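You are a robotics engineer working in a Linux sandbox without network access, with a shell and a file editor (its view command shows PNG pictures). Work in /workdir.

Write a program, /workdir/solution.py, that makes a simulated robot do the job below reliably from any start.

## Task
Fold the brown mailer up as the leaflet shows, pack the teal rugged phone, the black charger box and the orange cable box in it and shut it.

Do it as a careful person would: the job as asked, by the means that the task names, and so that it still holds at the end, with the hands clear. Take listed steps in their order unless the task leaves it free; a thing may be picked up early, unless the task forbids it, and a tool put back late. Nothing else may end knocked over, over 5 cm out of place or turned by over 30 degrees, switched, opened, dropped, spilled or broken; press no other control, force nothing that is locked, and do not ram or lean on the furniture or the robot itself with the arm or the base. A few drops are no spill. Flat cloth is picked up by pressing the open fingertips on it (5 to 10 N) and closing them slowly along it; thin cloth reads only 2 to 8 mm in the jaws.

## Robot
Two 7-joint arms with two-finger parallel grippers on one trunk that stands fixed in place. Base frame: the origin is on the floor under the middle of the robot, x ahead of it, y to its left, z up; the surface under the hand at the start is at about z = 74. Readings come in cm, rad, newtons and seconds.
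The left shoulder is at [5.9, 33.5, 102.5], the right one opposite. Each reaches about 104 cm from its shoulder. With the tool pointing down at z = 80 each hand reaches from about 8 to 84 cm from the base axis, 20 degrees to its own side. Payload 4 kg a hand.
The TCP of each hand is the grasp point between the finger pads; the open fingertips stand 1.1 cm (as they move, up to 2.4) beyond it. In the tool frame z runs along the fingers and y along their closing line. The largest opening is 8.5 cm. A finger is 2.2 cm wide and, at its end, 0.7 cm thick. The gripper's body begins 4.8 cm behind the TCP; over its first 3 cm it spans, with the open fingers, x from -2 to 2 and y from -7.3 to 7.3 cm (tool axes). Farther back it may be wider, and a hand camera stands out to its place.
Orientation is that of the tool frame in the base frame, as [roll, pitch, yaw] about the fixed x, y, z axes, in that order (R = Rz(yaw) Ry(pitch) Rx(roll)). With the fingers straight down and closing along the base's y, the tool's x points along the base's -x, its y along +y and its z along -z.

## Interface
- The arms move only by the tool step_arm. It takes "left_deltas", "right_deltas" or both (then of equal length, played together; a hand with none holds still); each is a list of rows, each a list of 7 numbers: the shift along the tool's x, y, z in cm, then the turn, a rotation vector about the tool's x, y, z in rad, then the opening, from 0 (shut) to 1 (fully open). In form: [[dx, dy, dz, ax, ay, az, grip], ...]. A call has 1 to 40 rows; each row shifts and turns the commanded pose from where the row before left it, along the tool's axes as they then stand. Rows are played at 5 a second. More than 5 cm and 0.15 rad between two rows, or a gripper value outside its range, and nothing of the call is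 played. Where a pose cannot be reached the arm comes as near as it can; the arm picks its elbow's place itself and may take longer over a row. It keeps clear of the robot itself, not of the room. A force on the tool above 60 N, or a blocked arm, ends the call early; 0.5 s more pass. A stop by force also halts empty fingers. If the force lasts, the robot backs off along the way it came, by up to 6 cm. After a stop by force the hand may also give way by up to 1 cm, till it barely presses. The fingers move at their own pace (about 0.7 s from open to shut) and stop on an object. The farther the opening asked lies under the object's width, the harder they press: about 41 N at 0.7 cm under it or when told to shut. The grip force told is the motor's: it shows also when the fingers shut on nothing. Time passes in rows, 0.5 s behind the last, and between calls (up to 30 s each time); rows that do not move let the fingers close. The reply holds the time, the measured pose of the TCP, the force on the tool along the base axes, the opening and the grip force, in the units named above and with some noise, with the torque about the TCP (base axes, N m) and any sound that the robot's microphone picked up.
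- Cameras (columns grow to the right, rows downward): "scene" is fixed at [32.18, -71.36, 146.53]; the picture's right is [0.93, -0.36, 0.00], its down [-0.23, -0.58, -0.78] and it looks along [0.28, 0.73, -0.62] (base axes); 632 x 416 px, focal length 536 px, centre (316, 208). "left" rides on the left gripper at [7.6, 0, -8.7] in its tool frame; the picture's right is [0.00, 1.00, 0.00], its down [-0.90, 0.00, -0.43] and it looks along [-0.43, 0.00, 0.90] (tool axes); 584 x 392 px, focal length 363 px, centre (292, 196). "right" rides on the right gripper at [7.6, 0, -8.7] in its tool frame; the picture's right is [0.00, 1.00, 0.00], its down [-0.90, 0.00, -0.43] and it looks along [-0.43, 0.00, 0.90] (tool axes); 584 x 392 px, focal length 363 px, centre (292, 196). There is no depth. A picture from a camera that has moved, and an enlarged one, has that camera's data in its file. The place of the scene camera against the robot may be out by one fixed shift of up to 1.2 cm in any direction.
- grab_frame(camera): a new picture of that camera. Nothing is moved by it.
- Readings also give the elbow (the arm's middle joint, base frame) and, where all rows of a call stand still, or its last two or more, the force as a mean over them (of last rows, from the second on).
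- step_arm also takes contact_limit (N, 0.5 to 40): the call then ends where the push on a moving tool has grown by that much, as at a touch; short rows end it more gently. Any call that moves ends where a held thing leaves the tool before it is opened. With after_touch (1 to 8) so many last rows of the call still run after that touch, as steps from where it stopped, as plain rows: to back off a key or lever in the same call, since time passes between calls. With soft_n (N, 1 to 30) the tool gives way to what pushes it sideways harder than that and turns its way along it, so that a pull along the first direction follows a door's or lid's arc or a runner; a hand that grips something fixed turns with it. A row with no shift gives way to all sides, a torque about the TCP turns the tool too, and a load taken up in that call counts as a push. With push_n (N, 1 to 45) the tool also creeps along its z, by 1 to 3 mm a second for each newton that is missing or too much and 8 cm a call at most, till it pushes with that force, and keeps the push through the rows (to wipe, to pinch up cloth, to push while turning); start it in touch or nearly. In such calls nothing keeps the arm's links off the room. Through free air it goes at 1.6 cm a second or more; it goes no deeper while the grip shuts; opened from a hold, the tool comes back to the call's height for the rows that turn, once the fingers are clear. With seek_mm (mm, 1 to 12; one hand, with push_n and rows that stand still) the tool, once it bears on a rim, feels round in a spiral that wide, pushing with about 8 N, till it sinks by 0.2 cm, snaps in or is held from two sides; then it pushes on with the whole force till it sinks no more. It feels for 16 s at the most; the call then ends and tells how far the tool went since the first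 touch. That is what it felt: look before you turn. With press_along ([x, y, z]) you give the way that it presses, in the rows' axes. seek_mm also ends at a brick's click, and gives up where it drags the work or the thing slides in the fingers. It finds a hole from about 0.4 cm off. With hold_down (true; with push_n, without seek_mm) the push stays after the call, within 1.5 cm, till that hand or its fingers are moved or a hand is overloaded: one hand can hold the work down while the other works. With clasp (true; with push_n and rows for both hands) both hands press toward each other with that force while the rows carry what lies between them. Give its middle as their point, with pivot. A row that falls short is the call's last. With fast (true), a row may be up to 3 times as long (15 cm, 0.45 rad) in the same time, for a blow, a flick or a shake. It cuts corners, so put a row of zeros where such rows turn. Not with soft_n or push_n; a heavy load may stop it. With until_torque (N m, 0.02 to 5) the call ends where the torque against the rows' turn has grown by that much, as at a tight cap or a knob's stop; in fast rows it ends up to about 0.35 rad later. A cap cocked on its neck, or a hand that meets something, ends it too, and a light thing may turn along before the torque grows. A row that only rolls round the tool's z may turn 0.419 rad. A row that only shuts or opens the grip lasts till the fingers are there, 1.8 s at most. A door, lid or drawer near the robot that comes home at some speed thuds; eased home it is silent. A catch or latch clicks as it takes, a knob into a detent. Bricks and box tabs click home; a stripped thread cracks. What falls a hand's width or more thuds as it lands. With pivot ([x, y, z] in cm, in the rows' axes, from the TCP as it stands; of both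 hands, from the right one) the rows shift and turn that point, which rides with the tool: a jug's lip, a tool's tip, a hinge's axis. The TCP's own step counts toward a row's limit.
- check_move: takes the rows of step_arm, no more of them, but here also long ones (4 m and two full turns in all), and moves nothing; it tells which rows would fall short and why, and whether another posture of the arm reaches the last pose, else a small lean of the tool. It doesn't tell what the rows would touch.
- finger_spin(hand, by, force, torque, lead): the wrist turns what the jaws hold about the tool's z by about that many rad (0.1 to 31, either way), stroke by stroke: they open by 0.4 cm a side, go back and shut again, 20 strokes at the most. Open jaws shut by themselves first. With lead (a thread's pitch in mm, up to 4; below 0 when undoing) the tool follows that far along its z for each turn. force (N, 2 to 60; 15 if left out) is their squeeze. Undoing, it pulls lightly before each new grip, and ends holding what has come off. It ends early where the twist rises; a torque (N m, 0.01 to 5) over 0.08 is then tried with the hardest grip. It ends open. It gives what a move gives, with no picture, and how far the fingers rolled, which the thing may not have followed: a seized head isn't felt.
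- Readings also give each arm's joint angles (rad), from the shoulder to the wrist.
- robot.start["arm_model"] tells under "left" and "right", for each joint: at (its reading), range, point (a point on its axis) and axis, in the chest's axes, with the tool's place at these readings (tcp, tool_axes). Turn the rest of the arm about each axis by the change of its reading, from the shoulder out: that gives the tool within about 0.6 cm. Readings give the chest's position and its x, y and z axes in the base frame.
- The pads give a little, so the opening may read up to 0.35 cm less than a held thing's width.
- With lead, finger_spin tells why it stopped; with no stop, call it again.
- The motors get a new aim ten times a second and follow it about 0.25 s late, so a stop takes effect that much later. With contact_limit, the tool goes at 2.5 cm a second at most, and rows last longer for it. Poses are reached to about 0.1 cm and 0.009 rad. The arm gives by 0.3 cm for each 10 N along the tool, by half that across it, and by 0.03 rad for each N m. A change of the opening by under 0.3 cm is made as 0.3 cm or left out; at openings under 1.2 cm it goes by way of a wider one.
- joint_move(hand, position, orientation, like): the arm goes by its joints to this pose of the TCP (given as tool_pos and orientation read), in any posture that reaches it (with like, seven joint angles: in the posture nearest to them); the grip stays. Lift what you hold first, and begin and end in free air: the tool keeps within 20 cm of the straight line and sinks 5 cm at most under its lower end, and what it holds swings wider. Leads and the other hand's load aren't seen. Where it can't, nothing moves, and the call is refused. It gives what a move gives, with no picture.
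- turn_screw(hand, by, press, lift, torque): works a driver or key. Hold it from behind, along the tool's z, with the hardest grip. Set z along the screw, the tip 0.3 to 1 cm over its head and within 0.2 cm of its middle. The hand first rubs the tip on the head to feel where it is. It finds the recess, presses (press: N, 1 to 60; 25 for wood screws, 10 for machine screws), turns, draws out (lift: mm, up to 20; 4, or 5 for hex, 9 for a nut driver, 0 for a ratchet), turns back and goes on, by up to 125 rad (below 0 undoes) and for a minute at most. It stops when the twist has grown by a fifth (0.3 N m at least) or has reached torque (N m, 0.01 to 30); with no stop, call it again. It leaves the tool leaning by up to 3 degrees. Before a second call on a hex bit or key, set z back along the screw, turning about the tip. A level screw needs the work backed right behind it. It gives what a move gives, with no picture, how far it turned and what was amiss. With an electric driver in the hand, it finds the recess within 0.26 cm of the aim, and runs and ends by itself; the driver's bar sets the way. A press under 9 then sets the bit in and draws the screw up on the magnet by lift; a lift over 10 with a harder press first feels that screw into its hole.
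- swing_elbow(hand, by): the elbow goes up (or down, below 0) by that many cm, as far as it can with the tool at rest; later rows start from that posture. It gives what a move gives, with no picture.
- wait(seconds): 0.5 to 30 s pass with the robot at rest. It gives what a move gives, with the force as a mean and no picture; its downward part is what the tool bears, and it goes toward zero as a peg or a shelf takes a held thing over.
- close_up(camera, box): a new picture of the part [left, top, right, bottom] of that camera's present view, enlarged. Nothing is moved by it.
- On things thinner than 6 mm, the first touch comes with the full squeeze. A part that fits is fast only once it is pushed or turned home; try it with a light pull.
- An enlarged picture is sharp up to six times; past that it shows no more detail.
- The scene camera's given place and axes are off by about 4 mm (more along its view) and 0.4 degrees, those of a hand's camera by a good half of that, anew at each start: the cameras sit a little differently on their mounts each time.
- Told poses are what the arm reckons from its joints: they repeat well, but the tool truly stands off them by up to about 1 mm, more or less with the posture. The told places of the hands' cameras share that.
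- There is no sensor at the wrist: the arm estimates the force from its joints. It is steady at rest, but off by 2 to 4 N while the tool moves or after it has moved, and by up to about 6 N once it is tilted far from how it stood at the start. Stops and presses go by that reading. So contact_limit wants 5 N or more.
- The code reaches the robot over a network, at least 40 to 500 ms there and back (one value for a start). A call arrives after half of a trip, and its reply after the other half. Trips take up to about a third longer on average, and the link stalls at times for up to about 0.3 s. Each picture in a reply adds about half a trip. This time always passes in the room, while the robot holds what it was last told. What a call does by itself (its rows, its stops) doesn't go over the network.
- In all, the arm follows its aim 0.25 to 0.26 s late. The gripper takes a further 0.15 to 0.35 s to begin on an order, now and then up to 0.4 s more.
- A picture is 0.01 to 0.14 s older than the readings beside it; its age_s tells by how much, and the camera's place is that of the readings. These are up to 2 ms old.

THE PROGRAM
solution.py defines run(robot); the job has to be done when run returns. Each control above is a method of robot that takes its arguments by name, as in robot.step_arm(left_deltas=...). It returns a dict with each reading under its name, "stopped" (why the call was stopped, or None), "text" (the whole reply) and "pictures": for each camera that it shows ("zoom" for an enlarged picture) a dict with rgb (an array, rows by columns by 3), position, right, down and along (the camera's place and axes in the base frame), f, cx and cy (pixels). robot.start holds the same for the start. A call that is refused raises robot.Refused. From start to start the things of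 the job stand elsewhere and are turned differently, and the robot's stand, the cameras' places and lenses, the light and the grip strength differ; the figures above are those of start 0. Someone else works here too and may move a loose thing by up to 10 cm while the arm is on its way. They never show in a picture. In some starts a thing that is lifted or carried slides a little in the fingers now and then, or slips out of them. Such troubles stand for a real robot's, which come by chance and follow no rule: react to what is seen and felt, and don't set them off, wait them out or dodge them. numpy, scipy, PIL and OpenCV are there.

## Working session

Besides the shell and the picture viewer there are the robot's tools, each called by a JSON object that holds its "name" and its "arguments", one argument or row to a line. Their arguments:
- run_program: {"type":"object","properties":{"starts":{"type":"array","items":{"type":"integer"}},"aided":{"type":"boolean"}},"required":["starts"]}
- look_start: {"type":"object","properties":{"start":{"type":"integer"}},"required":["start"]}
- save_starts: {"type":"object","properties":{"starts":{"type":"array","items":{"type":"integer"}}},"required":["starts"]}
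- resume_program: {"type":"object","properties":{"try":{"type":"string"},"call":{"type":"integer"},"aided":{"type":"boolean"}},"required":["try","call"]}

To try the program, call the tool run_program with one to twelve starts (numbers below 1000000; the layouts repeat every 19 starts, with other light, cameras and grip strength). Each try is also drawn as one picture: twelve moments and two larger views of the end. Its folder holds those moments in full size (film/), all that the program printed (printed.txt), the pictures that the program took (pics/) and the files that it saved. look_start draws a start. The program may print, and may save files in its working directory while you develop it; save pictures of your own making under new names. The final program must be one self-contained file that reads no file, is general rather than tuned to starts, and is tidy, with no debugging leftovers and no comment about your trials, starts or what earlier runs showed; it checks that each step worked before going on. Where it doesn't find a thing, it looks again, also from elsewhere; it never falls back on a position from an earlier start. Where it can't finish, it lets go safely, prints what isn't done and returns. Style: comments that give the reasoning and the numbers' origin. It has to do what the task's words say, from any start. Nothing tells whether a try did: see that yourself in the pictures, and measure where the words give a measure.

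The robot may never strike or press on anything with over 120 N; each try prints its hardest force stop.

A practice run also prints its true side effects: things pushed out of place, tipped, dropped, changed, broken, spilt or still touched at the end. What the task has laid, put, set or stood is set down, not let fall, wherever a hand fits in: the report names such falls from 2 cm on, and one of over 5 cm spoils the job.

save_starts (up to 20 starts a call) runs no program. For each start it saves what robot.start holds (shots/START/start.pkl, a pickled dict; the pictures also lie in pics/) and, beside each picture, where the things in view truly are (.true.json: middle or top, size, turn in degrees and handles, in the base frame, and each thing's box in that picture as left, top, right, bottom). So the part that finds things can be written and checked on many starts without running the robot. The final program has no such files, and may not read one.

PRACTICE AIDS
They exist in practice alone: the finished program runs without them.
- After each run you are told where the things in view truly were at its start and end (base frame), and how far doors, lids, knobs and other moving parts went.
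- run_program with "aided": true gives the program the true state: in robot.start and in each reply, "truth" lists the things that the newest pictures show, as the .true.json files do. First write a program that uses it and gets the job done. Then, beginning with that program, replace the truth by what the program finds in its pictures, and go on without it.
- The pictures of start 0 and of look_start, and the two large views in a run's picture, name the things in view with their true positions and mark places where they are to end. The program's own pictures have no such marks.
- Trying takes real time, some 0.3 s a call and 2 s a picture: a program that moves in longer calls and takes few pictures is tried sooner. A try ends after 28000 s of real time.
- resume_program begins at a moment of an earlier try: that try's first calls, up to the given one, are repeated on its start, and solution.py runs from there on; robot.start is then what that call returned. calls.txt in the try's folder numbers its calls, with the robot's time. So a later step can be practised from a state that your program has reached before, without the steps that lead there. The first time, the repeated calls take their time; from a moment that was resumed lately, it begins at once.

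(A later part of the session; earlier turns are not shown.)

{"name": "run_program", "arguments": {
  "starts": [32,48,36,37,38,39,40,43,44,45,46,49]
}}

```text
start 32: the program ran to its end; ended at 701 s after 365 calls; force stops 0; side effects: none; picture: runs/051_start32/film.png
truly, at the start (base frame, cm): brown mailer middle [36.8, 3.5, 74.1], turned -59.0 degrees; teal rugged phone middle [50.8, 36.2, 74.8], turned -143.0 degrees; brown mailer inside top [37.2, 3.7, 74.3], turned -59.0 degrees; black charger box middle [36.8, -23.7, 75.3], turned -104.0 degrees; orange cable box middle [47.7, -25.6, 74.9], turned -37.0 degrees; brown mailer left lid wing middle [46.7, 22.2, 74.1], turned to 0.0 degrees (shut 90.0, open 0.0); brown mailer tuck flap middle [59.6, 17.0, 74.1], turned to -0.0 degrees (shut 90.0, open 0.0); brown mailer lid middle [52.3, 12.6, 74.1], turned to -0.0 degrees (shut 90.0, open 0.0); brown mailer left back ear middle [38.4, 18.5, 74.1], turned to 0.0 degrees (shut 90.0, open 0.0); brown mailer right inner wall middle [47.0, -13.6, 74.1], turned to 0.0 degrees (shut 90.0, open 0.0); brown mailer back wall middle [44.7, 8.1, 74.1], turned to -0.0 degrees (shut 90.0, open 0.0); brown mailer right wall top middle [45.2, -10.7, 74.1], turned to 0.0 degrees (shut 90.0, open 0.0); black cased phone middle [57.6, 52.5, 79.7], turned -90.0 degrees; brown mailer right outer wall middle [43.5, -7.7, 74.1], turned to -0.0 degrees (shut 90.0, open 0.0); brown mailer right front ear middle [35.3, -11.5, 74.1], turned to -0.0 degrees (shut 90.0, open 0.0); brown mailer right lid wing middle [58.0, 3.2, 74.1], turned to 0.0 degrees (shut 90.0, open 0.0)
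truly, at the end (base frame, cm): brown mailer right wall top middle [47.6, -4.3, 80.4], turned to 91.8 degrees (shut 90.0, open 0.0); brown mailer left wall top middle [47.5, 14.8, 80.4], turned to 92.6 degrees (shut 90.0, open 0.0); black cased phone middle [57.6, 52.5, 79.7], turned -90.0 degrees; brown mailer right outer wall middle [47.6, -4.6, 77.3], turned to 89.6 degrees (shut 90.0, open 0.0); brown mailer left outer wall middle [47.5, 15.1, 77.3], turned to 89.6 degrees (shut 90.0, open 0.0); brown mailer right lid wing middle [47.7, -3.5, 77.9], turned to 89.0 degrees (shut 90.0, open 0.0); brown mailer left lid wing middle [47.6, 14.0, 77.9], turned to 89.0 degrees (shut 90.0, open 0.0); brown mailer right inner wall middle [47.6, -3.9, 77.3], turned to 87.6 degrees (shut 90.0, open 0.0); brown mailer left inner wall middle [47.5, 14.4, 77.3], turned to 86.8 degrees (shut 90.0, open 0.0); blue narrow plug middle [38.2, 50.3, 74.4], turned -90.0 degrees; blue wide plug middle [38.2, 54.7, 74.4], turned -90.0 degrees; white cased phone middle [57.6, 61.5, 79.7], turned -90.0 degrees; blue usb cable middle [30.1, 52.5, 74.2]; brown mailer lid middle [47.6, 5.3, 80.2], turned to 91.5 degrees (shut 90.0, open 0.0); yellow narrow plug middle [38.2, 60.1, 74.4], turned -90.0 degrees; brown mailer back wall middle [53.4, 5.3, 77.3], turned to 90.8 degrees (shut 90.0, open 0.0)
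truly, parts that move: brown mailer left lid wing turns from 90 (shut) to 0 (open) degrees: 0 at the start, -1.2 to 151.6 on the way, 89 at the end; brown mailer tuck flap turns from 90 (shut) to 0 (open) degrees: -0 at the start, -2.6 to 109.6 on the way, 88.1 at the end; brown mailer lid turns from 90 (shut) to 0 (open) degrees: -0 at the start, -3.4 to 91.5 on the way, 91.5 at the end; brown mailer left back ear turns from 90 (shut) to 0 (open) degrees: 0 at the start, -28.6 to 158.2 on the way, 89.5 at the end; brown mailer right inner wall turns from 90 (shut) to 0 (open) degrees: 0 at the start, 0 to 101 on the way, 87.6 at the end; brown mailer back wall turns from 90 (shut) to 0 (open) degrees: -0 at the start, -0 to 148.3 on the way, 90.8 at the end; brown mailer right wall top turns from 90 (shut) to 0 (open) degrees: 0 at the start, -0.2 to 98.8 on the way, 91.8 at the end; brown mailer right outer wall turns from 90 (shut) to 0 (open) degrees: -0 at the start, -0.1 to 90.4 on the way, 89.6 at the end

start 48: the program ran to its end; ended at 953 s after 424 calls; force stops 0; side effects: none; picture: runs/051_start48/film.png
truly, at the start (base frame, cm): brown mailer middle [52.5, 14.4, 74.1], turned 150.0 degrees; teal rugged phone middle [65.9, 36.0, 74.8], turned 46.0 degrees; brown mailer inside top [52.3, 14.1, 74.3], turned 150.0 degrees; black charger box middle [69.8, -15.9, 75.3], turned -175.0 degrees; orange cable box middle [43.6, -23.2, 74.9], turned -140.0 degrees; brown mailer left lid wing middle [53.1, -6.7, 74.1], turned to 0.0 degrees (shut 90.0, open 0.0); brown mailer tuck flap middle [39.3, -8.5, 74.1], turned to -0.0 degrees (shut 90.0, open 0.0); brown mailer left back ear middle [58.6, 0.6, 74.1], turned to 0.0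 degrees (shut 90.0, open 0.0); brown mailer lid middle [43.6, -1.1, 74.1], turned to -0.0 degrees (shut 90.0, open 0.0); brown mailer right front ear middle [46.5, 28.2, 74.1], turned to -0.0 degrees (shut 90.0, open 0.0); brown mailer right outer wall middle [41.3, 20.9, 74.1], turned to -0.0 degrees (shut 90.0, open 0.0); brown mailer front wall middle [57.0, 22.2, 74.1], turned to 0.0 degrees (shut 90.0, open 0.0); brown mailer right wall top middle [38.3, 22.7, 74.1], turned to 0.0 degrees (shut 90.0, open 0.0); brown mailer back wall middle [48.0, 6.6, 74.1], turned to -0.0 degrees (shut 90.0, open 0.0); brown mailer right inner wall middle [35.3, 24.4, 74.1], turned to 0.0 degrees (shut 90.0, open 0.0); brown mailer right back ear middle [37.6, 12.7, 74.1], turned to -0.0 degrees (shut 90.0, open 0.0)
truly, at the end (base frame, cm): blue narrow plug middle [48.2, 50.3, 74.4], turned -90.0 degrees; brown mailer right wall top middle [48.6, -1.0, 80.4], turned to 92.1 degrees (shut 90.0, open 0.0); brown mailer left wall top middle [49.1, 18.0, 80.4], turned to 92.4 degrees (shut 90.0, open 0.0); blue wide plug middle [48.2, 54.7, 74.4], turned -90.0 degrees; brown mailer right outer wall middle [48.5, -1.4, 77.3], turned to 89.6 degrees (shut 90.0, open 0.0); brown mailer left outer wall middle [49.1, 18.3, 77.3], turned to 89.6 degrees (shut 90.0, open 0.0); brown mailer right lid wing middle [48.7, -0.2, 77.9], turned to 89.3 degrees (shut 90.0, open 0.0); blue usb cable middle [40.1, 52.5, 74.2]; brown mailer right inner wall middle [48.6, -0.6, 77.3], turned to 87.2 degrees (shut 90.0, open 0.0); black cased phone middle [67.6, 52.5, 79.7], turned -90.0 degrees; brown mailer left lid wing middle [49.2, 17.2, 77.9], turned to 89.9 degrees (shut 90.0, open 0.0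); brown mailer left inner wall middle [49.1, 17.6, 77.3], turned to 86.9 degrees (shut 90.0, open 0.0); yellow narrow plug middle [48.2, 60.1, 74.4], turned -90.0 degrees; brown mailer lid middle [48.9, 8.5, 80.2], turned to 91.5 degrees (shut 90.0, open 0.0); white cased phone middle [67.6, 61.5, 79.7], turned -90.0 degrees; yellow usb cable middle [40.1, 62.3, 74.2]
truly, parts that move: brown mailer left lid wing turns from 90 (shut) to 0 (open) degrees: 0 at the start, -0.6 to 155.8 on the way, 89.9 at the end; brown mailer tuck flap turns from 90 (shut) to 0 (open) degrees: -0 at the start, -0.9 to 107.9 on the way, 88.1 at the end; brown mailer left back ear turns from 90 (shut) to 0 (open) degrees: 0 at the start, -23.8 to 154.3 on the way, 89.5 at the end; brown mailer lid turns from 90 (shut) to 0 (open) degrees: -0 at the start, -5.7 to 91.5 on the way, 91.5 at the end; brown mailer right front ear turns from 90 (shut) to 0 (open) degrees: -0 at the start, -50.1 to 172 on the way, 89.5 at the end; brown mailer right outer wall turns from 90 (shut) to 0 (open) degrees: -0 at the start, -0.1 to 90.4 on the way, 89.6 at the end; brown mailer front wall turns from 90 (shut) to 0 (open) degrees: 0 at the start, -0.5 to 152.6 on the way, 89.3 at the end; brown mailer right wall top turns from 90 (shut) to 0 (open) degrees: 0 at the start, -0.1 to 98.2 on the way, 92.1 at the end

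start 36: the program ran to its end; ended at 748 s after 333 calls; force stops 0; side effects: none; picture: runs/051_start36/film.png
truly, at the start (base frame, cm): brown mailer middle [42.5, -5.8, 74.1], turned -86.0 degrees; teal rugged phone middle [55.8, 17.8, 74.8], turned 27.0 degrees; brown mailer inside top [42.9, -5.8, 74.3], turned -86.0 degrees; black charger box middle [63.3, -24.7, 75.3], turned 176.0 degrees; orange cable box middle [49.5, -37.5, 74.9], turned 96.0 degrees; brown mailer right inner wall middle [44.0, -25.6, 74.1], turned to 0.0 degrees (shut 90.0, open 0.0); brown mailer right wall top middle [43.8, -22.2, 74.1], turned to 0.0 degrees (shut 90.0, open 0.0); brown mailer right back ear middle [52.3, -17.2, 74.1], turned to -0.0 degrees (shut 90.0, open 0.0); brown mailer left wall top middle [41.3, 10.7, 74.1], turned to -0.0 degrees (shut 90.0, open 0.0); brown mailer left outer wall middle [41.5, 7.2, 74.1], turned to -0.0 degrees (shut 90.0, open 0.0); brown mailer left inner wall middle [41.0, 14.1, 74.1], turned to 0.0 degrees (shut 90.0, open 0.0); brown mailer right outer wall middle [43.5, -18.7, 74.1], turned to -0.0 degrees (shut 90.0, open 0.0); brown mailer left back ear middle [50.5, 7.0, 74.1], turned to 0.0 degrees (shut 90.0, open 0.0); brown mailer right lid wing middle [61.3, -15.4, 74.1], turned to 0.0 degrees (shut 90.0, open 0.0); brown mailer left front ear middle [32.7, 5.6, 74.1], turned to -0.0 degrees (shut 90.0, open 0.0); brown mailer left lid wing middle [59.6, 6.6, 74.1], turned to 0.0 degrees (shut 90.0, open 0.0)
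truly, at the end (base frame, cm): brown mailer right wall top middle [49.7, -13.0, 80.4], turned to 92.8 degrees (shut 90.0, open 0.0); brown mailer left wall top middle [49.1, 6.0, 80.5], turned to 90.4 degrees (shut 90.0, open 0.0); black cased phone middle [62.6, 42.5, 79.7], turned -90.0 degrees; blue narrow plug middle [43.2, 40.3, 74.4], turned -90.0 degrees; brown mailer right outer wall middle [49.7, -13.4, 77.3], turned to 89.6 degrees (shut 90.0, open 0.0); brown mailer left outer wall middle [49.1, 6.3, 77.3], turned to 89.6 degrees (shut 90.0, open 0.0); brown mailer right lid wing middle [49.8, -12.3, 77.9], turned to 89.1 degrees (shut 90.0, open 0.0); brown mailer left lid wing middle [49.2, 5.2, 77.9], turned to 89.0 degrees (shut 90.0, open 0.0); brown mailer left inner wall middle [49.1, 5.6, 77.3], turned to 88.9 degrees (shut 90.0, open 0.0); brown mailer right inner wall middle [49.7, -12.7, 77.3], turned to 86.6 degrees (shut 90.0, open 0.0); blue wide plug middle [43.2, 44.7, 74.4], turned -90.0 degrees; blue usb cable middle [35.1, 42.5, 74.2]; white cased phone middle [62.6, 51.5, 79.7], turned -90.0 degrees; yellow narrow plug middle [43.2, 50.1, 74.4], turned -90.0 degrees; brown mailer lid middle [49.5, -3.5, 80.2], turned to 91.5 degrees (shut 90.0, open 0.0); brown mailer back wall middle [55.3, -3.3, 77.3], turned to 90.8 degrees (shut 90.0, open 0.0)
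truly, parts that move: brown mailer right inner wall turns from 90 (shut) to 0 (open) degrees: 0 at the start, 0 to 106.2 on the way, 86.6 at the end; brown mailer right wall top turns from 90 (shut) to 0 (open) degrees: 0 at the start, -0.5 to 98.5 on the way, 92.8 at the end; brown mailer right back ear turns from 90 (shut) to 0 (open) degrees: -0 at the start, -27.8 to 155 on the way, 89.5 at the end; brown mailer left wall top turns from 90 (shut) to 0 (open) degrees: -0 at the start, -0.4 to 98.5 on the way, 90.4 at the end; brown mailer left outer wall turns from 90 (shut) to 0 (open) degrees: -0 at the start, -0.1 to 90.4 on the way, 89.6 at the end; brown mailer left inner wall turns from 90 (shut) to 0 (open) degrees: 0 at the start, 0 to 107.4 on the way, 88.9 at the end; brown mailer right outer wall turns from 90 (shut) to 0 (open) degrees: -0 at the start, -0.1 to 90.4 on the way, 89.6 at the end; brown mailer left back ear turns from 90 (shut) to 0 (open) degrees: 0 at the start, -30.9 to 156.7 on the way, 89.5 at the end

start 37: the program ran to its end; ended at 735 s after 380 calls; force stops 0; side effects: none; picture: runs/051_start37/film.png
truly, at the start (base frame, cm): brown mailer middle [35.4, 1.9, 74.1], turned -77.0 degrees; teal rugged phone middle [60.3, 32.4, 74.8], turned 148.0 degrees; brown mailer inside top [35.8, 2.0, 74.3], turned -77.0 degrees; black charger box middle [62.4, -15.3, 75.3], turned 9.0 degrees; orange cable box middle [41.7, -25.7, 74.9], turned -85.0 degrees; brown mailer right back ear middle [46.8, -7.9, 74.1], turned to -0.0 degrees (shut 90.0, open 0.0); brown mailer right inner wall middle [39.9, -17.5, 74.1], turned to 0.0 degrees (shut 90.0, open 0.0); brown mailer right wall top middle [39.1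, -14.2, 74.1], turned to 0.0 degrees (shut 90.0, open 0.0); brown mailer right lid wing middle [55.4, -4.8, 74.1], turned to 0.0 degrees (shut 90.0, open 0.0); brown mailer right outer wall middle [38.3, -10.8, 74.1], turned to -0.0 degrees (shut 90.0, open 0.0); brown mailer left lid wing middle [50.4, 16.7, 74.1], turned to 0.0 degrees (shut 90.0, open 0.0); brown mailer left back ear middle [41.3, 15.7, 74.1], turned to 0.0 degrees (shut 90.0, open 0.0); brown mailer right front ear middle [29.4, -12.0, 74.1], turned to -0.0 degrees (shut 90.0, open 0.0); brown mailer back wall middle [44.2, 3.9, 74.1], turned to -0.0 degrees (shut 90.0, open 0.0); brown mailer lid middle [52.9, 5.9, 74.1], turned to -0.0 degrees (shut 90.0, open 0.0); black cased phone middle [62.6, 52.5, 79.7], turned -90.0 degrees
truly, at the end (base frame, cm): brown mailer right wall top middle [49.3, -5.3, 80.4], turned to 91.5 degrees (shut 90.0, open 0.0); brown mailer left wall top middle [48.8, 13.7, 80.4], turned to 92.5 degrees (shut 90.0, open 0.0); brown mailer right outer wall middle [49.3, -5.7, 77.3], turned to 89.6 degrees (shut 90.0, open 0.0); brown mailer left outer wall middle [48.8, 14.0, 77.3], turned to 89.6 degrees (shut 90.0, open 0.0); black cased phone middle [62.6, 52.5, 79.7], turned -90.0 degrees; brown mailer right lid wing middle [49.4, -4.6, 77.9], turned to 89.0 degrees (shut 90.0, open 0.0); blue narrow plug middle [43.2, 50.3, 74.4], turned -90.0 degrees; brown mailer left lid wing middle [48.9, 12.9, 77.9], turned to 89.0 degrees (shut 90.0, open 0.0); brown mailer right inner wall middle [49.3, -5.0, 77.3], turned to 87.9 degrees (shut 90.0, open 0.0); brown mailer left inner wall middle [48.8, 13.3, 77.3], turned to 86.9 degrees (shut 90.0, open 0.0); blue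 wide plug middle [43.2, 54.7, 74.4], turned -90.0 degrees; blue usb cable middle [35.1, 52.5, 74.2]; brown mailer lid middle [49.1, 4.2, 80.2], turned to 91.5 degrees (shut 90.0, open 0.0); white cased phone middle [62.6, 61.5, 79.7], turned -90.0 degrees; yellow narrow plug middle [43.2, 60.1, 74.4], turned -90.0 degrees; powerbank middle [47.0, -57.0, 75.5], turned -90.0 degrees
truly, parts that move: brown mailer right back ear turns from 90 (shut) to 0 (open) degrees: -0 at the start, -29.7 to 157.5 on the way, 89.5 at the end; brown mailer right inner wall turns from 90 (shut) to 0 (open) degrees: 0 at the start, 0 to 109.4 on the way, 87.9 at the end; brown mailer right wall top turns from 90 (shut) to 0 (open) degrees: 0 at the start, -0.4 to 98.4 on the way, 91.5 at the end; brown mailer right lid wing turns from 90 (shut) to 0 (open) degrees: 0 at the start, 0 to 151.8 on the way, 89 at the end; brown mailer right outer wall turns from 90 (shut) to 0 (open) degrees: -0 at the start, -0.1 to 90.4 on the way, 89.6 at the end; brown mailer left lid wing turns from 90 (shut) to 0 (open) degrees: 0 at the start, -0.9 to 151.8 on the way, 89 at the end; brown mailer left back ear turns from 90 (shut) to 0 (open) degrees: 0 at the start, -29.6 to 158.2 on the way, 89.5 at the end; brown mailer right front ear turns from 90 (shut) to 0 (open) degrees: -0 at the start, -52.2 to 170.2 on the way, 89.5 at the end

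start 38: the program ran to its end; ended at 752 s after 360 calls; force stops 0; side effects: none; picture: runs/051_start38/film.png
truly, at the start (base frame, cm): brown mailer middle [48.4, 2.3, 74.1], turned -109.0 degrees; teal rugged phone middle [77.9, 25.4, 74.8], turned 133.0 degrees; brown mailer inside top [48.8, 2.2, 74.3], turned -109.0 degrees; black charger box middle [59.0, -28.4, 75.3], turned 136.0 degrees; orange cable box middle [76.9, -34.6, 74.9], turned 169.0 degrees; brown mailer left front ear middle [43.9, 16.7, 74.1], turned to -0.0 degrees (shut 90.0, open 0.0); brown mailer left outer wall middle [52.7, 14.6, 74.1], turned to -0.0 degrees (shut 90.0, open 0.0); brown mailer front wall middle [39.9, 5.3, 74.1], turned to 0.0 degrees (shut 90.0, open 0.0); brown mailer left wall top middle [53.8, 17.9, 74.1], turned to -0.0 degrees (shut 90.0, open 0.0); brown mailer right inner wall middle [41.9, -16.5, 74.1], turned to 0.0 degrees (shut 90.0, open 0.0); brown mailer left inner wall middle [54.9, 21.1, 74.1], turned to 0.0 degrees (shut 90.0, open 0.0); brown mailer right wall top middle [43.0, -13.3, 74.1], turned to 0.0 degrees (shut 90.0, open 0.0); brown mailer right back ear middle [52.9, -12.0, 74.1], turned to -0.0 degrees (shut 90.0, open 0.0); brown mailer left back ear middle [60.8, 10.9, 74.1], turned to 0.0 degrees (shut 90.0, open 0.0); brown mailer right outer wall middle [44.1, -10.0, 74.1], turned to -0.0 degrees (shut 90.0, open 0.0); brown mailer back wall middle [57.0, -0.6, 74.1], turned to -0.0 degrees (shut 90.0, open 0.0)
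truly, at the end (base frame, cm): brown mailer right wall top middle [50.6, -7.8, 80.4], turned to 92.0 degrees (shut 90.0, open 0.0); brown mailer left wall top middle [52.2, 11.2, 80.5], turned to 89.6 degrees (shut 90.0, open 0.0); blue narrow plug middle [53.2, 45.3, 74.4], turned -90.0 degrees; brown mailer right outer wall middle [50.6, -8.1, 77.3], turned to 89.6 degrees (shut 90.0, open 0.0); brown mailer left outer wall middle [52.2, 11.6, 77.3], turned to 89.6 degrees (shut 90.0, open 0.0); brown mailer right lid wing middle [50.8, -7.0, 77.9], turned to 89.7 degrees (shut 90.0, open 0.0); brown mailer right inner wall middle [50.7, -7.4, 77.3], turned to 87.3 degrees (shut 90.0, open 0.0); brown mailer left lid wing middle [52.2, 10.4, 77.9], turned to 89.7 degrees (shut 90.0, open 0.0); blue usb cable middle [45.1, 47.5, 74.2]; brown mailer left inner wall middle [52.1, 10.8, 77.4], turned to 89.7 degrees (shut 90.0, open 0.0); blue wide plug middle [53.2, 49.7, 74.4], turned -90.0 degrees; black cased phone middle [72.6, 47.5, 79.7], turned -90.0 degrees; yellow narrow plug middle [53.2, 55.1, 74.4], turned -90.0 degrees; brown mailer lid middle [51.5, 1.7, 80.2], turned to 91.5 degrees (shut 90.0, open 0.0); yellow usb cable middle [45.1, 57.3, 74.2]; brown mailer back wall middle [57.2, 1.3, 77.3], turned to 90.8 degrees (shut 90.0, open 0.0)
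truly, parts that move: brown mailer left front ear turns from 90 (shut) to 0 (open) degrees: -0 at the start, -46.7 to 161.1 on the way, 89.5 at the end; brown mailer left outer wall turns from 90 (shut) to 0 (open) degrees: -0 at the start, -0 to 90.4 on the way, 89.6 at the end; brown mailer front wall turns from 90 (shut) to 0 (open) degrees: 0 at the start, 0 to 151.7 on the way, 89.3 at the end; brown mailer left wall top turns from 90 (shut) to 0 (open) degrees: -0 at the start, -0.2 to 98.8 on the way, 89.6 at the end; brown mailer right inner wall turns from 90 (shut) to 0 (open) degrees: 0 at the start, 0 to 108.7 on the way, 87.3 at the end; brown mailer left inner wall turns from 90 (shut) to 0 (open) degrees: 0 at the start, 0 to 109.2 on the way, 89.7 at the end; brown mailer right wall top turns from 90 (shut) to 0 (open) degrees: 0 at the start, -0.2 to 98.5 on the way, 92 at the end; brown mailer right back ear turns from 90 (shut) to 0 (open) degrees: -0 at the start, -29.8 to 153 on the way, 89.5 at the end

start 39: the program ran to its end; ended at 723 s after 348 calls; force stops 0; side effects: none; picture: runs/051_start39/film.png
truly, at the start (base frame, cm): brown mailer middle [49.4, -5.8, 74.1], turned -114.0 degrees; teal rugged phone middle [68.6, 33.0, 74.8], turned -16.0 degrees; brown mailer inside top [49.7, -6.0, 74.3], turned -114.0 degrees; black charger box middle [59.5, -36.5, 75.3], turned 8.0 degrees; orange cable box middle [70.3, -32.5, 74.9], turned 138.0 degrees; brown mailer right inner wall middle [41.4, -24.0, 74.1], turned to 0.0 degrees (shut 90.0, open 0.0); brown mailer right wall top middle [42.8, -20.9, 74.1], turned to 0.0 degrees (shut 90.0, open 0.0); brown mailer right back ear middle [52.7, -20.5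, 74.1], turned to 0.0 degrees (shut 90.0, open 0.0); brown mailer right outer wall middle [44.2, -17.7, 74.1], turned to -0.0 degrees (shut 90.0, open 0.0); brown mailer right lid wing middle [61.5, -23.1, 74.1], turned to 0.0 degrees (shut 90.0, open 0.0); brown mailer right front ear middle [36.4, -13.3, 74.1], turned to -0.0 degrees (shut 90.0, open 0.0); brown mailer left front ear middle [46.1, 8.9, 74.1], turned to -0.0 degrees (shut 90.0, open 0.0); brown mailer back wall middle [57.7, -9.4, 74.1], turned to -0.0 degrees (shut 90.0, open 0.0); brown mailer left outer wall middle [54.6, 6.1, 74.1], turned to -0.0 degrees (shut 90.0, open 0.0); brown mailer left wall top middle [56.0, 9.3, 74.1], turned to 0.0 degrees (shut 90.0, open 0.0); brown mailer left inner wall middle [57.3, 12.5, 74.1], turned to 0.0 degrees (shut 90.0, open 0.0)
truly, at the end (base frame, cm): brown mailer right wall top middle [52.6, -9.5, 80.4], turned to 92.2 degrees (shut 90.0, open 0.0); brown mailer left wall top middle [52.5, 9.5, 80.4], turned to 92.4 degrees (shut 90.0, open 0.0); brown mailer right outer wall middle [52.6, -9.9, 77.3], turned to 89.6 degrees (shut 90.0, open 0.0); brown mailer left outer wall middle [52.5, 9.8, 77.3], turned to 89.6 degrees (shut 90.0, open 0.0); brown mailer right lid wing middle [52.7, -8.7, 77.9], turned to 89.3 degrees (shut 90.0, open 0.0); brown mailer right inner wall middle [52.6, -9.1, 77.3], turned to 87.2 degrees (shut 90.0, open 0.0); brown mailer left lid wing middle [52.6, 8.7, 77.9], turned to 89.1 degrees (shut 90.0, open 0.0); brown mailer left inner wall middle [52.5, 9.1, 77.3], turned to 86.9 degrees (shut 90.0, open 0.0); blue narrow plug middle [53.2, 50.3, 74.4], turned -90.0 degrees; powerbank middle [57.0, -57.0, 75.5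], turned -90.0 degrees; blue usb cable middle [45.1, 52.5, 74.2]; blue wide plug middle [53.2, 54.7, 74.4], turned -90.0 degrees; powerbank lid middle [46.0, -55.0, 75.2], turned -87.0 degrees; brown mailer lid middle [52.6, 0.0, 80.2], turned to 91.5 degrees (shut 90.0, open 0.0); black cased phone middle [72.6, 52.5, 79.7], turned -90.0 degrees; cell clamp middle [57.0, -58.7, 75.5], turned -90.0 degrees
truly, parts that move: brown mailer right inner wall turns from 90 (shut) to 0 (open) degrees: 0 at the start, 0 to 107.1 on the way, 87.2 at the end; brown mailer right wall top turns from 90 (shut) to 0 (open) degrees: 0 at the start, -0.3 to 98.4 on the way, 92.2 at the end; brown mailer right back ear turns from 90 (shut) to 0 (open) degrees: 0 at the start, -28.7 to 153.4 on the way, 89.5 at the end; brown mailer right outer wall turns from 90 (shut) to 0 (open) degrees: -0 at the start, -0.1 to 90.4 on the way, 89.6 at the end; brown mailer right lid wing turns from 90 (shut) to 0 (open) degrees: 0 at the start, 0 to 155.2 on the way, 89.3 at the end; brown mailer right front ear turns from 90 (shut) to 0 (open) degrees: -0 at the start, -50.8 to 172 on the way, 89.5 at the end; brown mailer left front ear turns from 90 (shut) to 0 (open) degrees: -0 at the start, -50.8 to 162.7 on the way, 89.5 at the end; brown mailer back wall turns from 90 (shut) to 0 (open) degrees: -0 at the start, -0 to 147.5 on the way, 90.8 at the end

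start 40: the program ran to its end; ended at 842 s after 358 calls; force stops 0; side effects: none; picture: runs/051_start40/film.png
truly, at the start (base frame, cm): brown mailer middle [35.5, -2.2, 74.1], turned -93.0 degrees; teal rugged phone middle [73.1, 34.9, 74.8], turned 6.0 degrees; brown mailer inside top [35.9, -2.2, 74.3], turned -93.0 degrees; black charger box middle [39.3, -37.4, 75.3], turned -51.0 degrees; orange cable box middle [56.8, -26.6, 74.9], turned 56.0 degrees; brown mailer right lid wing middle [53.0, -14.0, 74.1], turned to 0.0 degrees (shut 90.0, open 0.0); brown mailer right back ear middle [43.9, -14.7, 74.1], turned to -0.0 degrees (shut 90.0, open 0.0); brown mailer left lid wing middle [54.0, 8.1, 74.1], turned to 0.0 degrees (shut 90.0, open 0.0); brown mailer left back ear middle [45.0, 9.5, 74.1], turned to 0.0 degrees (shut 90.0, open 0.0); brown mailer right inner wall middle [34.6, -22.1, 74.1], turned to 0.0 degrees (shut 90.0, open 0.0); brown mailer right wall top middle [34.8, -18.6, 74.1], turned to 0.0 degrees (shut 90.0, open 0.0); brown mailer right outer wall middle [34.9, -15.2, 74.1], turned to -0.0 degrees (shut 90.0, open 0.0); brown mailer left inner wall middle [36.4, 17.7, 74.1], turned to 0.0 degrees (shut 90.0, open 0.0); brown mailer left wall top middle [36.2, 14.3, 74.1], turned to 0.0 degrees (shut 90.0, open 0.0); brown mailer left outer wall middle [36.1, 10.8, 74.1], turned to -0.0 degrees (shut 90.0, open 0.0); brown mailer lid middle [53.4, -3.0, 74.1], turned to -0.0 degrees (shut 90.0, open 0.0)
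truly, at the end (base frame, cm): black cased phone middle [62.6, 47.5, 79.7], turned -90.0 degrees; brown mailer right wall top middle [49.5, -5.6, 80.4], turned to 92.2 degrees (shut 90.0, open 0.0); brown mailer left wall top middle [50.1, 13.4, 80.4], turned to 92.6 degrees (shut 90.0, open 0.0); blue narrow plug middle [43.2, 45.3, 74.4], turned -90.0 degrees; brown mailer right outer wall middle [49.4, -6.0, 77.3], turned to 89.6 degrees (shut 90.0, open 0.0); brown mailer left outer wall middle [50.1, 13.7, 77.3], turned to 89.6 degrees (shut 90.0, open 0.0); brown mailer right lid wing middle [49.6, -4.9, 77.9], turned to 89.0 degrees (shut 90.0, open 0.0); blue wide plug middle [43.2, 49.7, 74.4], turned -90.0 degrees; brown mailer right inner wall middle [49.5, -5.3, 77.3], turned to 87.1 degrees (shut 90.0, open 0.0); brown mailer left lid wing middle [50.2, 12.6, 77.9], turned to 89.0 degrees (shut 90.0, open 0.0); brown mailer left inner wall middle [50.1, 13.0, 77.3], turned to 86.8 degrees (shut 90.0, open 0.0); blue usb cable middle [35.1, 47.5, 74.2]; white cased phone middle [62.6, 56.5, 79.7], turned -90.0 degrees; yellow narrow plug middle [43.2, 55.1, 74.4], turned -90.0 degrees; brown mailer lid middle [49.9, 3.9, 80.2], turned to 91.5 degrees (shut 90.0, open 0.0); yellow wide plug middle [43.2, 59.5, 74.4], turned -90.0 degrees
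truly, parts that move: brown mailer right lid wing turns from 90 (shut) to 0 (open) degrees: 0 at the start, 0 to 153.2 on the way, 89 at the end; brown mailer right back ear turns from 90 (shut) to 0 (open) degrees: -0 at the start, -30.5 to 158.8 on the way, 89.5 at the end; brown mailer left lid wing turns from 90 (shut) to 0 (open) degrees: 0 at the start, -0.7 to 153 on the way, 89 at the end; brown mailer left back ear turns from 90 (shut) to 0 (open) degrees: 0 at the start, -27.9 to 158.6 on the way, 89.5 at the end; brown mailer right inner wall turns from 90 (shut) to 0 (open) degrees: 0 at the start, 0 to 109.6 on the way, 87.1 at the end; brown mailer right wall top turns from 90 (shut) to 0 (open) degrees: 0 at the start, -0.4 to 98.7 on the way, 92.2 at the end; brown mailer right outer wall turns from 90 (shut) to 0 (open) degrees: -0 at the start, -0.1 to 90.4 on the way, 89.6 at the end; brown mailer left inner wall turns from 90 (shut) to 0 (open) degrees: 0 at the start, 0 to 109.1 on the way, 86.8 at the end

start 43: the program ran to its end; ended at 696 s after 350 calls; force stops 0; side effects: none; picture: runs/051_start43/film.png
truly, at the start (base frame, cm): brown mailer middle [56.8, -4.0, 74.1], turned -19.0 degrees; teal rugged phone middle [71.0, 39.4, 74.8], turned -7.0 degrees; brown mailer inside top [56.9, -3.6, 74.3], turned -19.0 degrees; black charger box middle [43.0, -28.7, 75.3], turned -146.0 degrees; orange cable box middle [68.9, -30.6, 74.9], turned 180.0 degrees; brown mailer left back ear middle [48.1, 8.3, 74.1], turned to 0.0 degrees (shut 90.0, open 0.0); brown mailer left lid wing middle [52.1, 16.6, 74.1], turned to 0.0 degrees (shut 90.0, open 0.0); brown mailer left wall top middle [41.1, 1.3, 74.1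], turned to 0.0 degrees (shut 90.0, open 0.0); brown mailer left outer wall middle [44.5, 0.2, 74.1], turned to -0.0 degrees (shut 90.0, open 0.0); brown mailer left inner wall middle [37.9, 2.4, 74.1], turned to 0.0 degrees (shut 90.0, open 0.0); brown mailer front wall middle [53.9, -12.6, 74.1], turned to 0.0 degrees (shut 90.0, open 0.0); brown mailer back wall middle [59.7, 4.6, 74.1], turned to -0.0 degrees (shut 90.0, open 0.0); brown mailer left front ear middle [42.4, -8.6, 74.1], turned to -0.0 degrees (shut 90.0, open 0.0); brown mailer lid middle [62.5, 13.0, 74.1], turned to -0.0 degrees (shut 90.0, open 0.0); brown mailer right front ear middle [65.4, -16.3, 74.1], turned to -0.0 degrees (shut 90.0, open 0.0); brown mailer tuck flap middle [65.2, 21.1, 74.1], turned to -0.0 degrees (shut 90.0, open 0.0)
truly, at the end (base frame, cm): brown mailer right wall top middle [53.2, -9.1, 80.4], turned to 92.1 degrees (shut 90.0, open 0.0); brown mailer left wall top middle [53.4, 9.9, 80.4], turned to 92.8 degrees (shut 90.0, open 0.0); brown mailer right outer wall middle [53.2, -9.5, 77.3], turned to 89.6 degrees (shut 90.0, open 0.0); brown mailer left outer wall middle [53.4, 10.2, 77.3], turned to 89.6 degrees (shut 90.0, open 0.0); brown mailer right lid wing middle [53.3, -8.3, 77.9], turned to 89.6 degrees (shut 90.0, open 0.0); brown mailer right inner wall middle [53.2, -8.8, 77.3], turned to 87.3 degrees (shut 90.0, open 0.0); brown mailer left lid wing middle [53.5, 9.1, 77.9], turned to 89.0 degrees (shut 90.0, open 0.0); brown mailer left inner wall middle [53.4, 9.5, 77.3], turned to 86.5 degrees (shut 90.0, open 0.0); blue narrow plug middle [53.2, 50.3, 74.4], turned -90.0 degrees; blue usb cable middle [45.1, 52.5, 74.2]; powerbank middle [57.0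, -57.0, 75.5], turned -90.0 degrees; blue wide plug middle [53.2, 54.7, 74.4], turned -90.0 degrees; black cased phone middle [72.6, 52.5, 79.7], turned -90.0 degrees; brown mailer lid middle [53.3, 0.4, 80.2], turned to 91.5 degrees (shut 90.0, open 0.0); powerbank lid middle [46.0, -55.0, 75.2], turned -87.0 degrees; cell clamp middle [57.0, -58.7, 75.5], turned -90.0 degrees
truly, parts that move: brown mailer left back ear turns from 90 (shut) to 0 (open) degrees: 0 at the start, -28 to 154.6 on the way, 89.5 at the end; brown mailer left lid wing turns from 90 (shut) to 0 (open) degrees: 0 at the start, 0 to 153.5 on the way, 89 at the end; brown mailer left wall top turns from 90 (shut) to 0 (open) degrees: 0 at the start, -0.4 to 98.5 on the way, 92.8 at the end; brown mailer left outer wall turns from 90 (shut) to 0 (open) degrees: -0 at the start, -0.1 to 90.4 on the way, 89.6 at the end; brown mailer left inner wall turns from 90 (shut) to 0 (open) degrees: 0 at the start, 0 to 100.5 on the way, 86.5 at the end; brown mailer front wall turns from 90 (shut) to 0 (open) degrees: 0 at the start, 0 to 151.3 on the way, 89.3 at the end; brown mailer back wall turns from 90 (shut) to 0 (open) degrees: -0 at the start, -0 to 148.2 on the way, 90.8 at the end; brown mailer left front ear turns from 90 (shut) to 0 (open) degrees: -0 at the start, -45.3 to 161.9 on the way, 89.5 at the end

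start 44: the program ran to its end; ended at 856 s after 384 calls; force stops 0; side effects: none; picture: runs/051_start44/film.png
truly, at the start (base frame, cm): brown mailer middle [33.1, -10.2, 74.1], turned -89.0 degrees; teal rugged phone middle [54.7, 18.4, 74.8], turned -168.0 degrees; brown mailer inside top [33.5, -10.2, 74.3], turned -89.0 degrees; black charger box middle [46.8, -47.7, 75.3], turned 167.0 degrees; orange cable box middle [59.0, -35.0, 74.9], turned 147.0 degrees; brown mailer left back ear middle [41.8, 2.1, 74.1], turned to 0.0 degrees (shut 90.0, open 0.0); brown mailer left outer wall middle [32.9, 2.8, 74.1], turned to -0.0 degrees (shut 90.0, open 0.0); brown mailer left wall top middle [32.8, 6.3, 74.1], turned to 0.0 degrees (shut 90.0, open 0.0); brown mailer left inner wall middle [32.7, 9.7, 74.1], turned to 0.0 degrees (shut 90.0, open 0.0); brown mailer back wall middle [42.2, -10.0, 74.1], turned to -0.0 degrees (shut 90.0, open 0.0); brown mailer left lid wing middle [50.9, 1.2, 74.1], turned to 0.0 degrees (shut 90.0, open 0.0); brown mailer left front ear middle [24.0, 1.8, 74.1], turned to -0.0 degrees (shut 90.0, open 0.0); brown mailer lid middle [51.0, -9.8, 74.1], turned to -0.0 degrees (shut 90.0, open 0.0); brown mailer front wall middle [24.1, -10.3, 74.1], turned to 0.0 degrees (shut 90.0, open 0.0); powerbank middle [42.0, -67.0, 75.5], turned -90.0 degrees; cell clamp middle [42.0, -68.7, 75.5], turned -90.0 degrees
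truly, at the end (base frame, cm): black cased phone middle [57.6, 42.5, 79.7], turned -90.0 degrees; brown mailer right wall top middle [46.7, -12.5, 80.4], turned to 92.8 degrees (shut 90.0, open 0.0); brown mailer left wall top middle [45.9, 6.6, 80.4], turned to 92.1 degrees (shut 90.0, open 0.0); blue narrow plug middle [38.2, 40.3, 74.4], turned -90.0 degrees; brown mailer right outer wall middle [46.7, -12.8, 77.3], turned to 89.6 degrees (shut 90.0, open 0.0); brown mailer left outer wall middle [45.9, 6.9, 77.3], turned to 89.6 degrees (shut 90.0, open 0.0); brown mailer left lid wing middle [46.1, 5.8, 77.9], turned to 89.1 degrees (shut 90.0, open 0.0); brown mailer right lid wing middle [46.8, -11.7, 77.9], turned to 89.2 degrees (shut 90.0, open 0.0); brown mailer left inner wall middle [46.0, 6.2, 77.3], turned to 87.3 degrees (shut 90.0, open 0.0); brown mailer right inner wall middle [46.7, -12.1, 77.3], turned to 86.6 degrees (shut 90.0, open 0.0); blue wide plug middle [38.2, 44.7, 74.4], turned -90.0 degrees; white cased phone middle [57.6, 51.5, 79.7], turned -90.0 degrees; blue usb cable middle [30.1, 42.5, 74.2]; yellow narrow plug middle [38.2, 50.1, 74.4], turned -90.0 degrees; brown mailer lid middle [46.4, -2.9, 80.2], turned to 91.5 degrees (shut 90.0, open 0.0); brown mailer back wall middle [52.2, -2.7, 77.3], turned to 90.8 degrees (shut 90.0, open 0.0)
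truly, parts that move: brown mailer left back ear turns from 90 (shut) to 0 (open) degrees: 0 at the start, -29.4 to 157.8 on the way, 89.5 at the end; brown mailer left outer wall turns from 90 (shut) to 0 (open) degrees: -0 at the start, -0.1 to 90.4 on the way, 89.6 at the end; brown mailer left wall top turns from 90 (shut) to 0 (open) degrees: 0 at the start, -0.3 to 98.6 on the way, 92.1 at the end; brown mailer left inner wall turns from 90 (shut) to 0 (open) degrees: 0 at the start, 0 to 108.7 on the way, 87.3 at the end; brown mailer back wall turns from 90 (shut) to 0 (open) degrees: -0 at the start, -0 to 147 on the way, 90.8 at the end; brown mailer left lid wing turns from 90 (shut) to 0 (open) degrees: 0 at the start, 0 to 154.6 on the way, 89.1 at the end; brown mailer left front ear turns from 90 (shut) to 0 (open) degrees: -0 at the start, -46.4 to 160.8 on the way, 89.5 at the end; brown mailer lid turns from 90 (shut) to 0 (open) degrees: -0 at the start, -4.2 to 91.5 on the way, 91.5 at the end

start 45: the program ran to its end; ended at 710 s after 376 calls; force stops 0; side effects: none; picture: runs/051_start45/film.png
truly, at the start (base frame, cm): brown mailer middle [42.7, -8.1, 74.1], turned -71.0 degrees; teal rugged phone middle [41.2, 28.7, 74.8], turned 176.0 degrees; brown mailer inside top [43.1, -7.9, 74.3], turned -71.0 degrees; black charger box middle [45.3, -39.8, 75.3], turned -149.0 degrees; orange cable box middle [69.4, -39.6, 74.9], turned 149.0 degrees; brown mailer left lid wing middle [56.1, 8.2, 74.1], turned to 0.0 degrees (shut 90.0, open 0.0); brown mailer left back ear middle [47.2, 6.3, 74.1], turned to 0.0 degrees (shut 90.0, open 0.0); brown mailer lid middle [59.7, -2.2, 74.1], turned to -0.0 degrees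 (shut 90.0, open 0.0); brown mailer back wall middle [51.3, -5.1, 74.1], turned to -0.0 degrees (shut 90.0, open 0.0); brown mailer left outer wall middle [38.5, 4.2, 74.1], turned to -0.0 degrees (shut 90.0, open 0.0); brown mailer left wall top middle [37.3, 7.5, 74.1], turned to -0.0 degrees (shut 90.0, open 0.0); brown mailer tuck flap middle [67.7, 0.5, 74.1], turned to 0.0 degrees (shut 90.0, open 0.0); brown mailer left inner wall middle [36.2, 10.8, 74.1], turned to 0.0 degrees (shut 90.0, open 0.0); powerbank middle [47.0, -67.0, 75.5], turned -90.0 degrees; cell clamp middle [47.0, -68.7, 75.5], turned -90.0 degrees; green cell middle [48.4, -68.7, 75.1], turned -90.0 degrees
truly, at the end (base frame, cm): brown mailer right wall top middle [50.2, -13.9, 80.4], turned to 92.6 degrees (shut 90.0, open 0.0); brown mailer left wall top middle [49.2, 5.1, 80.4], turned to 91.0 degrees (shut 90.0, open 0.0); black cased phone middle [62.6, 42.5, 79.7], turned -90.0 degrees; blue narrow plug middle [43.2, 40.3, 74.4], turned -90.0 degrees; brown mailer right outer wall middle [50.2, -14.2, 77.3], turned to 89.6 degrees (shut 90.0, open 0.0); brown mailer left outer wall middle [49.2, 5.5, 77.3], turned to 89.6 degrees (shut 90.0, open 0.0); brown mailer right lid wing middle [50.3, -13.1, 77.9], turned to 89.0 degrees (shut 90.0, open 0.0); brown mailer left lid wing middle [49.3, 4.3, 77.9], turned to 89.0 degrees (shut 90.0, open 0.0); brown mailer right inner wall middle [50.2, -13.5, 77.3], turned to 86.7 degrees (shut 90.0, open 0.0); brown mailer left inner wall middle [49.2, 4.7, 77.3], turned to 88.4 degrees (shut 90.0, open 0.0); blue wide plug middle [43.2, 44.7, 74.4], turned -90.0 degrees; blue usb cable middle [35.1, 42.5, 74.2]; white cased phone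 middle [62.6, 51.5, 79.7], turned -90.0 degrees; brown mailer lid middle [49.8, -4.4, 80.2], turned to 91.5 degrees (shut 90.0, open 0.0); yellow narrow plug middle [43.2, 50.1, 74.4], turned -90.0 degrees; brown mailer front wall middle [43.8, -4.7, 77.3], turned to 89.4 degrees (shut 90.0, open 0.0)
truly, parts that move: brown mailer left lid wing turns from 90 (shut) to 0 (open) degrees: 0 at the start, 0 to 150.8 on the way, 89 at the end; brown mailer left back ear turns from 90 (shut) to 0 (open) degrees: 0 at the start, -30.2 to 154.4 on the way, 89.5 at the end; brown mailer lid turns from 90 (shut) to 0 (open) degrees: -0 at the start, -2.7 to 91.5 on the way, 91.5 at the end; brown mailer back wall turns from 90 (shut) to 0 (open) degrees: -0 at the start, -0 to 147.7 on the way, 90.8 at the end; brown mailer left outer wall turns from 90 (shut) to 0 (open) degrees: -0 at the start, -0.1 to 90.4 on the way, 89.6 at the end; brown mailer left wall top turns from 90 (shut) to 0 (open) degrees: -0 at the start, -0.3 to 96.4 on the way, 91 at the end; brown mailer tuck flap turns from 90 (shut) to 0 (open) degrees: 0 at the start, -2.9 to 109.3 on the way, 88.1 at the end; brown mailer left inner wall turns from 90 (shut) to 0 (open) degrees: 0 at the start, 0 to 109.9 on the way, 88.4 at the end

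start 46: the program ran to its end; ended at 731 s after 332 calls; force stops 0; side effects: none; picture: runs/051_start46/film.png
truly, at the start (base frame, cm): brown mailer middle [40.3, 2.3, 74.1], turned -84.0 degrees; teal rugged phone middle [67.1, 31.1, 74.8], turned 102.0 degrees; brown mailer inside top [40.7, 2.4, 74.3], turned -84.0 degrees; black charger box middle [60.1, -19.8, 75.3], turned 26.0 degrees; orange cable box middle [55.7, -29.5, 74.9], turned -41.0 degrees; brown mailer left back ear middle [48.0, 15.3, 74.1], turned to 0.0 degrees (shut 90.0, open 0.0); brown mailer left inner wall middle [38.3, 22.1, 74.1], turned to 0.0 degrees (shut 90.0, open 0.0); brown mailer left lid wing middle [57.1, 15.1, 74.1], turned to 0.0 degrees (shut 90.0, open 0.0); brown mailer left wall top middle [38.7, 18.7, 74.1], turned to 0.0 degrees (shut 90.0, open 0.0); brown mailer left outer wall middle [39.0, 15.3, 74.1], turned to -0.0 degrees (shut 90.0, open 0.0); brown mailer right inner wall middle [42.4, -17.5, 74.1], turned to 0.0 degrees (shut 90.0, open 0.0); brown mailer back wall middle [49.4, 3.2, 74.1], turned to -0.0 degrees (shut 90.0, open 0.0); brown mailer right wall top middle [42.0, -14.1, 74.1], turned to 0.0 degrees (shut 90.0, open 0.0); brown mailer lid middle [58.2, 4.1, 74.1], turned to -0.0 degrees (shut 90.0, open 0.0); brown mailer left front ear middle [30.2, 13.5, 74.1], turned to -0.0 degrees (shut 90.0, open 0.0); brown mailer right outer wall middle [41.7, -10.6, 74.1], turned to -0.0 degrees (shut 90.0, open 0.0)
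truly, at the end (base frame, cm): brown mailer right wall top middle [48.2, -7.6, 80.4], turned to 92.1 degrees (shut 90.0, open 0.0); brown mailer left wall top middle [47.3, 11.4, 80.4], turned to 92.4 degrees (shut 90.0, open 0.0); brown mailer right outer wall middle [48.2, -7.9, 77.3], turned to 89.6 degrees (shut 90.0, open 0.0); brown mailer left outer wall middle [47.3, 11.7, 77.3], turned to 89.6 degrees (shut 90.0, open 0.0); brown mailer right lid wing middle [48.3, -6.8, 77.9], turned to 89.6 degrees (shut 90.0, open 0.0); brown mailer right inner wall middle [48.2, -7.2, 77.3], turned to 87.2 degrees (shut 90.0, open 0.0); brown mailer left lid wing middle [47.5, 10.6, 77.9], turned to 89.4 degrees (shut 90.0, open 0.0); brown mailer left inner wall middle [47.4, 11.0, 77.3], turned to 87.0 degrees (shut 90.0, open 0.0); blue narrow plug middle [48.2, 50.3, 74.4], turned -90.0 degrees; blue usb cable middle [40.1, 52.5, 74.2]; blue wide plug middle [48.2, 54.7, 74.4], turned -90.0 degrees; black cased phone middle [67.6, 52.5, 79.7], turned -90.0 degrees; brown mailer lid middle [47.8, 1.9, 80.2], turned to 91.5 degrees (shut 90.0, open 0.0); powerbank middle [52.0, -57.0, 75.5], turned -90.0 degrees; powerbank lid middle [41.0, -55.0, 75.2], turned -87.0 degrees; brown mailer front wall middle [41.8, 1.6, 77.3], turned to 89.3 degrees (shut 90.0, open 0.0)
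truly, parts that move: brown mailer left back ear turns from 90 (shut) to 0 (open) degrees: 0 at the start, -22.7 to 156.7 on the way, 89.5 at the end; brown mailer left inner wall turns from 90 (shut) to 0 (open) degrees: 0 at the start, 0 to 109.1 on the way, 87 at the end; brown mailer left lid wing turns from 90 (shut) to 0 (open) degrees: 0 at the start, -0.4 to 155.3 on the way, 89.4 at the end; brown mailer left wall top turns from 90 (shut) to 0 (open) degrees: 0 at the start, -0.2 to 96.4 on the way, 92.4 at the end; brown mailer left outer wall turns from 90 (shut) to 0 (open) degrees: -0 at the start, -0.1 to 90.4 on the way, 89.6 at the end; brown mailer right inner wall turns from 90 (shut) to 0 (open) degrees: 0 at the start, 0 to 109.6 on the way, 87.2 at the end; brown mailer back wall turns from 90 (shut) to 0 (open) degrees: -0 at the start, -0.1 to 146 on the way, 90.8 at the end; brown mailer right wall top turns from 90 (shut) to 0 (open) degrees: 0 at the start, -0.1 to 98.5 on the way, 92.1 at the end

start 49: the program ran to its end; ended at 734 s after 385 calls; force stops 0; side effects: none; picture: runs/051_start49/film.png
truly, at the start (base frame, cm): brown mailer middle [42.1, -6.5, 74.1], turned -112.0 degrees; teal rugged phone middle [58.3, 23.7, 74.8], turned -68.0 degrees; brown mailer inside top [42.5, -6.6, 74.3], turned -112.0 degrees; black charger box middle [45.4, -41.9, 75.3], turned 58.0 degrees; orange cable box middle [58.8, -32.8, 74.9], turned 110.0 degrees; brown mailer right back ear middle [45.8, -21.1, 74.1], turned to -0.0 degrees (shut 90.0, open 0.0); brown mailer right lid wing middle [54.6, -23.5, 74.1], turned to 0.0 degrees (shut 90.0, open 0.0); brown mailer right inner wall middle [34.6, -24.9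, 74.1], turned to 0.0 degrees (shut 90.0, open 0.0); brown mailer right wall top middle [35.9, -21.7, 74.1], turned to 0.0 degrees (shut 90.0, open 0.0); brown mailer left front ear middle [38.5, 8.1, 74.1], turned to -0.0 degrees (shut 90.0, open 0.0); brown mailer right outer wall middle [37.2, -18.5, 74.1], turned to -0.0 degrees (shut 90.0, open 0.0); brown mailer front wall middle [33.8, -3.1, 74.1], turned to 0.0 degrees (shut 90.0, open 0.0); brown mailer left outer wall middle [47.1, 5.6, 74.1], turned to -0.0 degrees (shut 90.0, open 0.0); brown mailer left wall top middle [48.4, 8.8, 74.1], turned to -0.0 degrees (shut 90.0, open 0.0); brown mailer left inner wall middle [49.7, 12.0, 74.1], turned to 0.0 degrees (shut 90.0, open 0.0); brown mailer back wall middle [50.5, -9.9, 74.1], turned to -0.0 degrees (shut 90.0, open 0.0)
truly, at the end (base frame, cm): brown mailer left wall top middle [50.2, 4.8, 80.4], turned to 91.9 degrees (shut 90.0, open 0.0); brown mailer right wall top middle [49.9, -14.2, 80.4], turned to 92.7 degrees (shut 90.0, open 0.0); black cased phone middle [62.6, 42.5, 79.7], turned -90.0 degrees; brown mailer left outer wall middle [50.3, 5.1, 77.3], turned to 89.6 degrees (shut 90.0, open 0.0); brown mailer right outer wall middle [49.9, -14.6, 77.3], turned to 89.6 degrees (shut 90.0, open 0.0); blue narrow plug middle [43.2, 40.3, 74.4], turned -90.0 degrees; brown mailer left lid wing middle [50.3, 4.0, 77.9], turned to 89.0 degrees (shut 90.0, open 0.0); brown mailer right lid wing middle [50.0, -13.5, 77.9], turned to 89.3 degrees (shut 90.0, open 0.0); brown mailer left inner wall middle [50.2, 4.4, 77.3], turned to 87.5 degrees (shut 90.0, open 0.0); brown mailer right inner wall middle [49.9, -13.9, 77.3], turned to 86.6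 degrees (shut 90.0, open 0.0); blue wide plug middle [43.2, 44.7, 74.4], turned -90.0 degrees; blue usb cable middle [35.1, 42.5, 74.2]; white cased phone middle [62.6, 51.5, 79.7], turned -90.0 degrees; brown mailer lid middle [50.1, -4.7, 80.2], turned to 91.5 degrees (shut 90.0, open 0.0); yellow narrow plug middle [43.2, 50.1, 74.4], turned -90.0 degrees; brown mailer back wall middle [55.9, -4.8, 77.3], turned to 90.8 degrees (shut 90.0, open 0.0)
truly, parts that move: brown mailer right back ear turns from 90 (shut) to 0 (open) degrees: -0 at the start, -29.8 to 158.8 on the way, 89.5 at the end; brown mailer right lid wing turns from 90 (shut) to 0 (open) degrees: 0 at the start, 0 to 155.4 on the way, 89.3 at the end; brown mailer right inner wall turns from 90 (shut) to 0 (open) degrees: 0 at the start, 0 to 109.8 on the way, 86.6 at the end; brown mailer right wall top turns from 90 (shut) to 0 (open) degrees: 0 at the start, -0.3 to 98.7 on the way, 92.7 at the end; brown mailer left front ear turns from 90 (shut) to 0 (open) degrees: -0 at the start, -46.4 to 161.6 on the way, 89.5 at the end; brown mailer right outer wall turns from 90 (shut) to 0 (open) degrees: -0 at the start, -0.1 to 90.4 on the way, 89.6 at the end; brown mailer front wall turns from 90 (shut) to 0 (open) degrees: 0 at the start, 0 to 151.5 on the way, 89.4 at the end; brown mailer left outer wall turns from 90 (shut) to 0 (open) degrees: -0 at the start, -0.1 to 90.4 on the way, 89.6 at the end
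```

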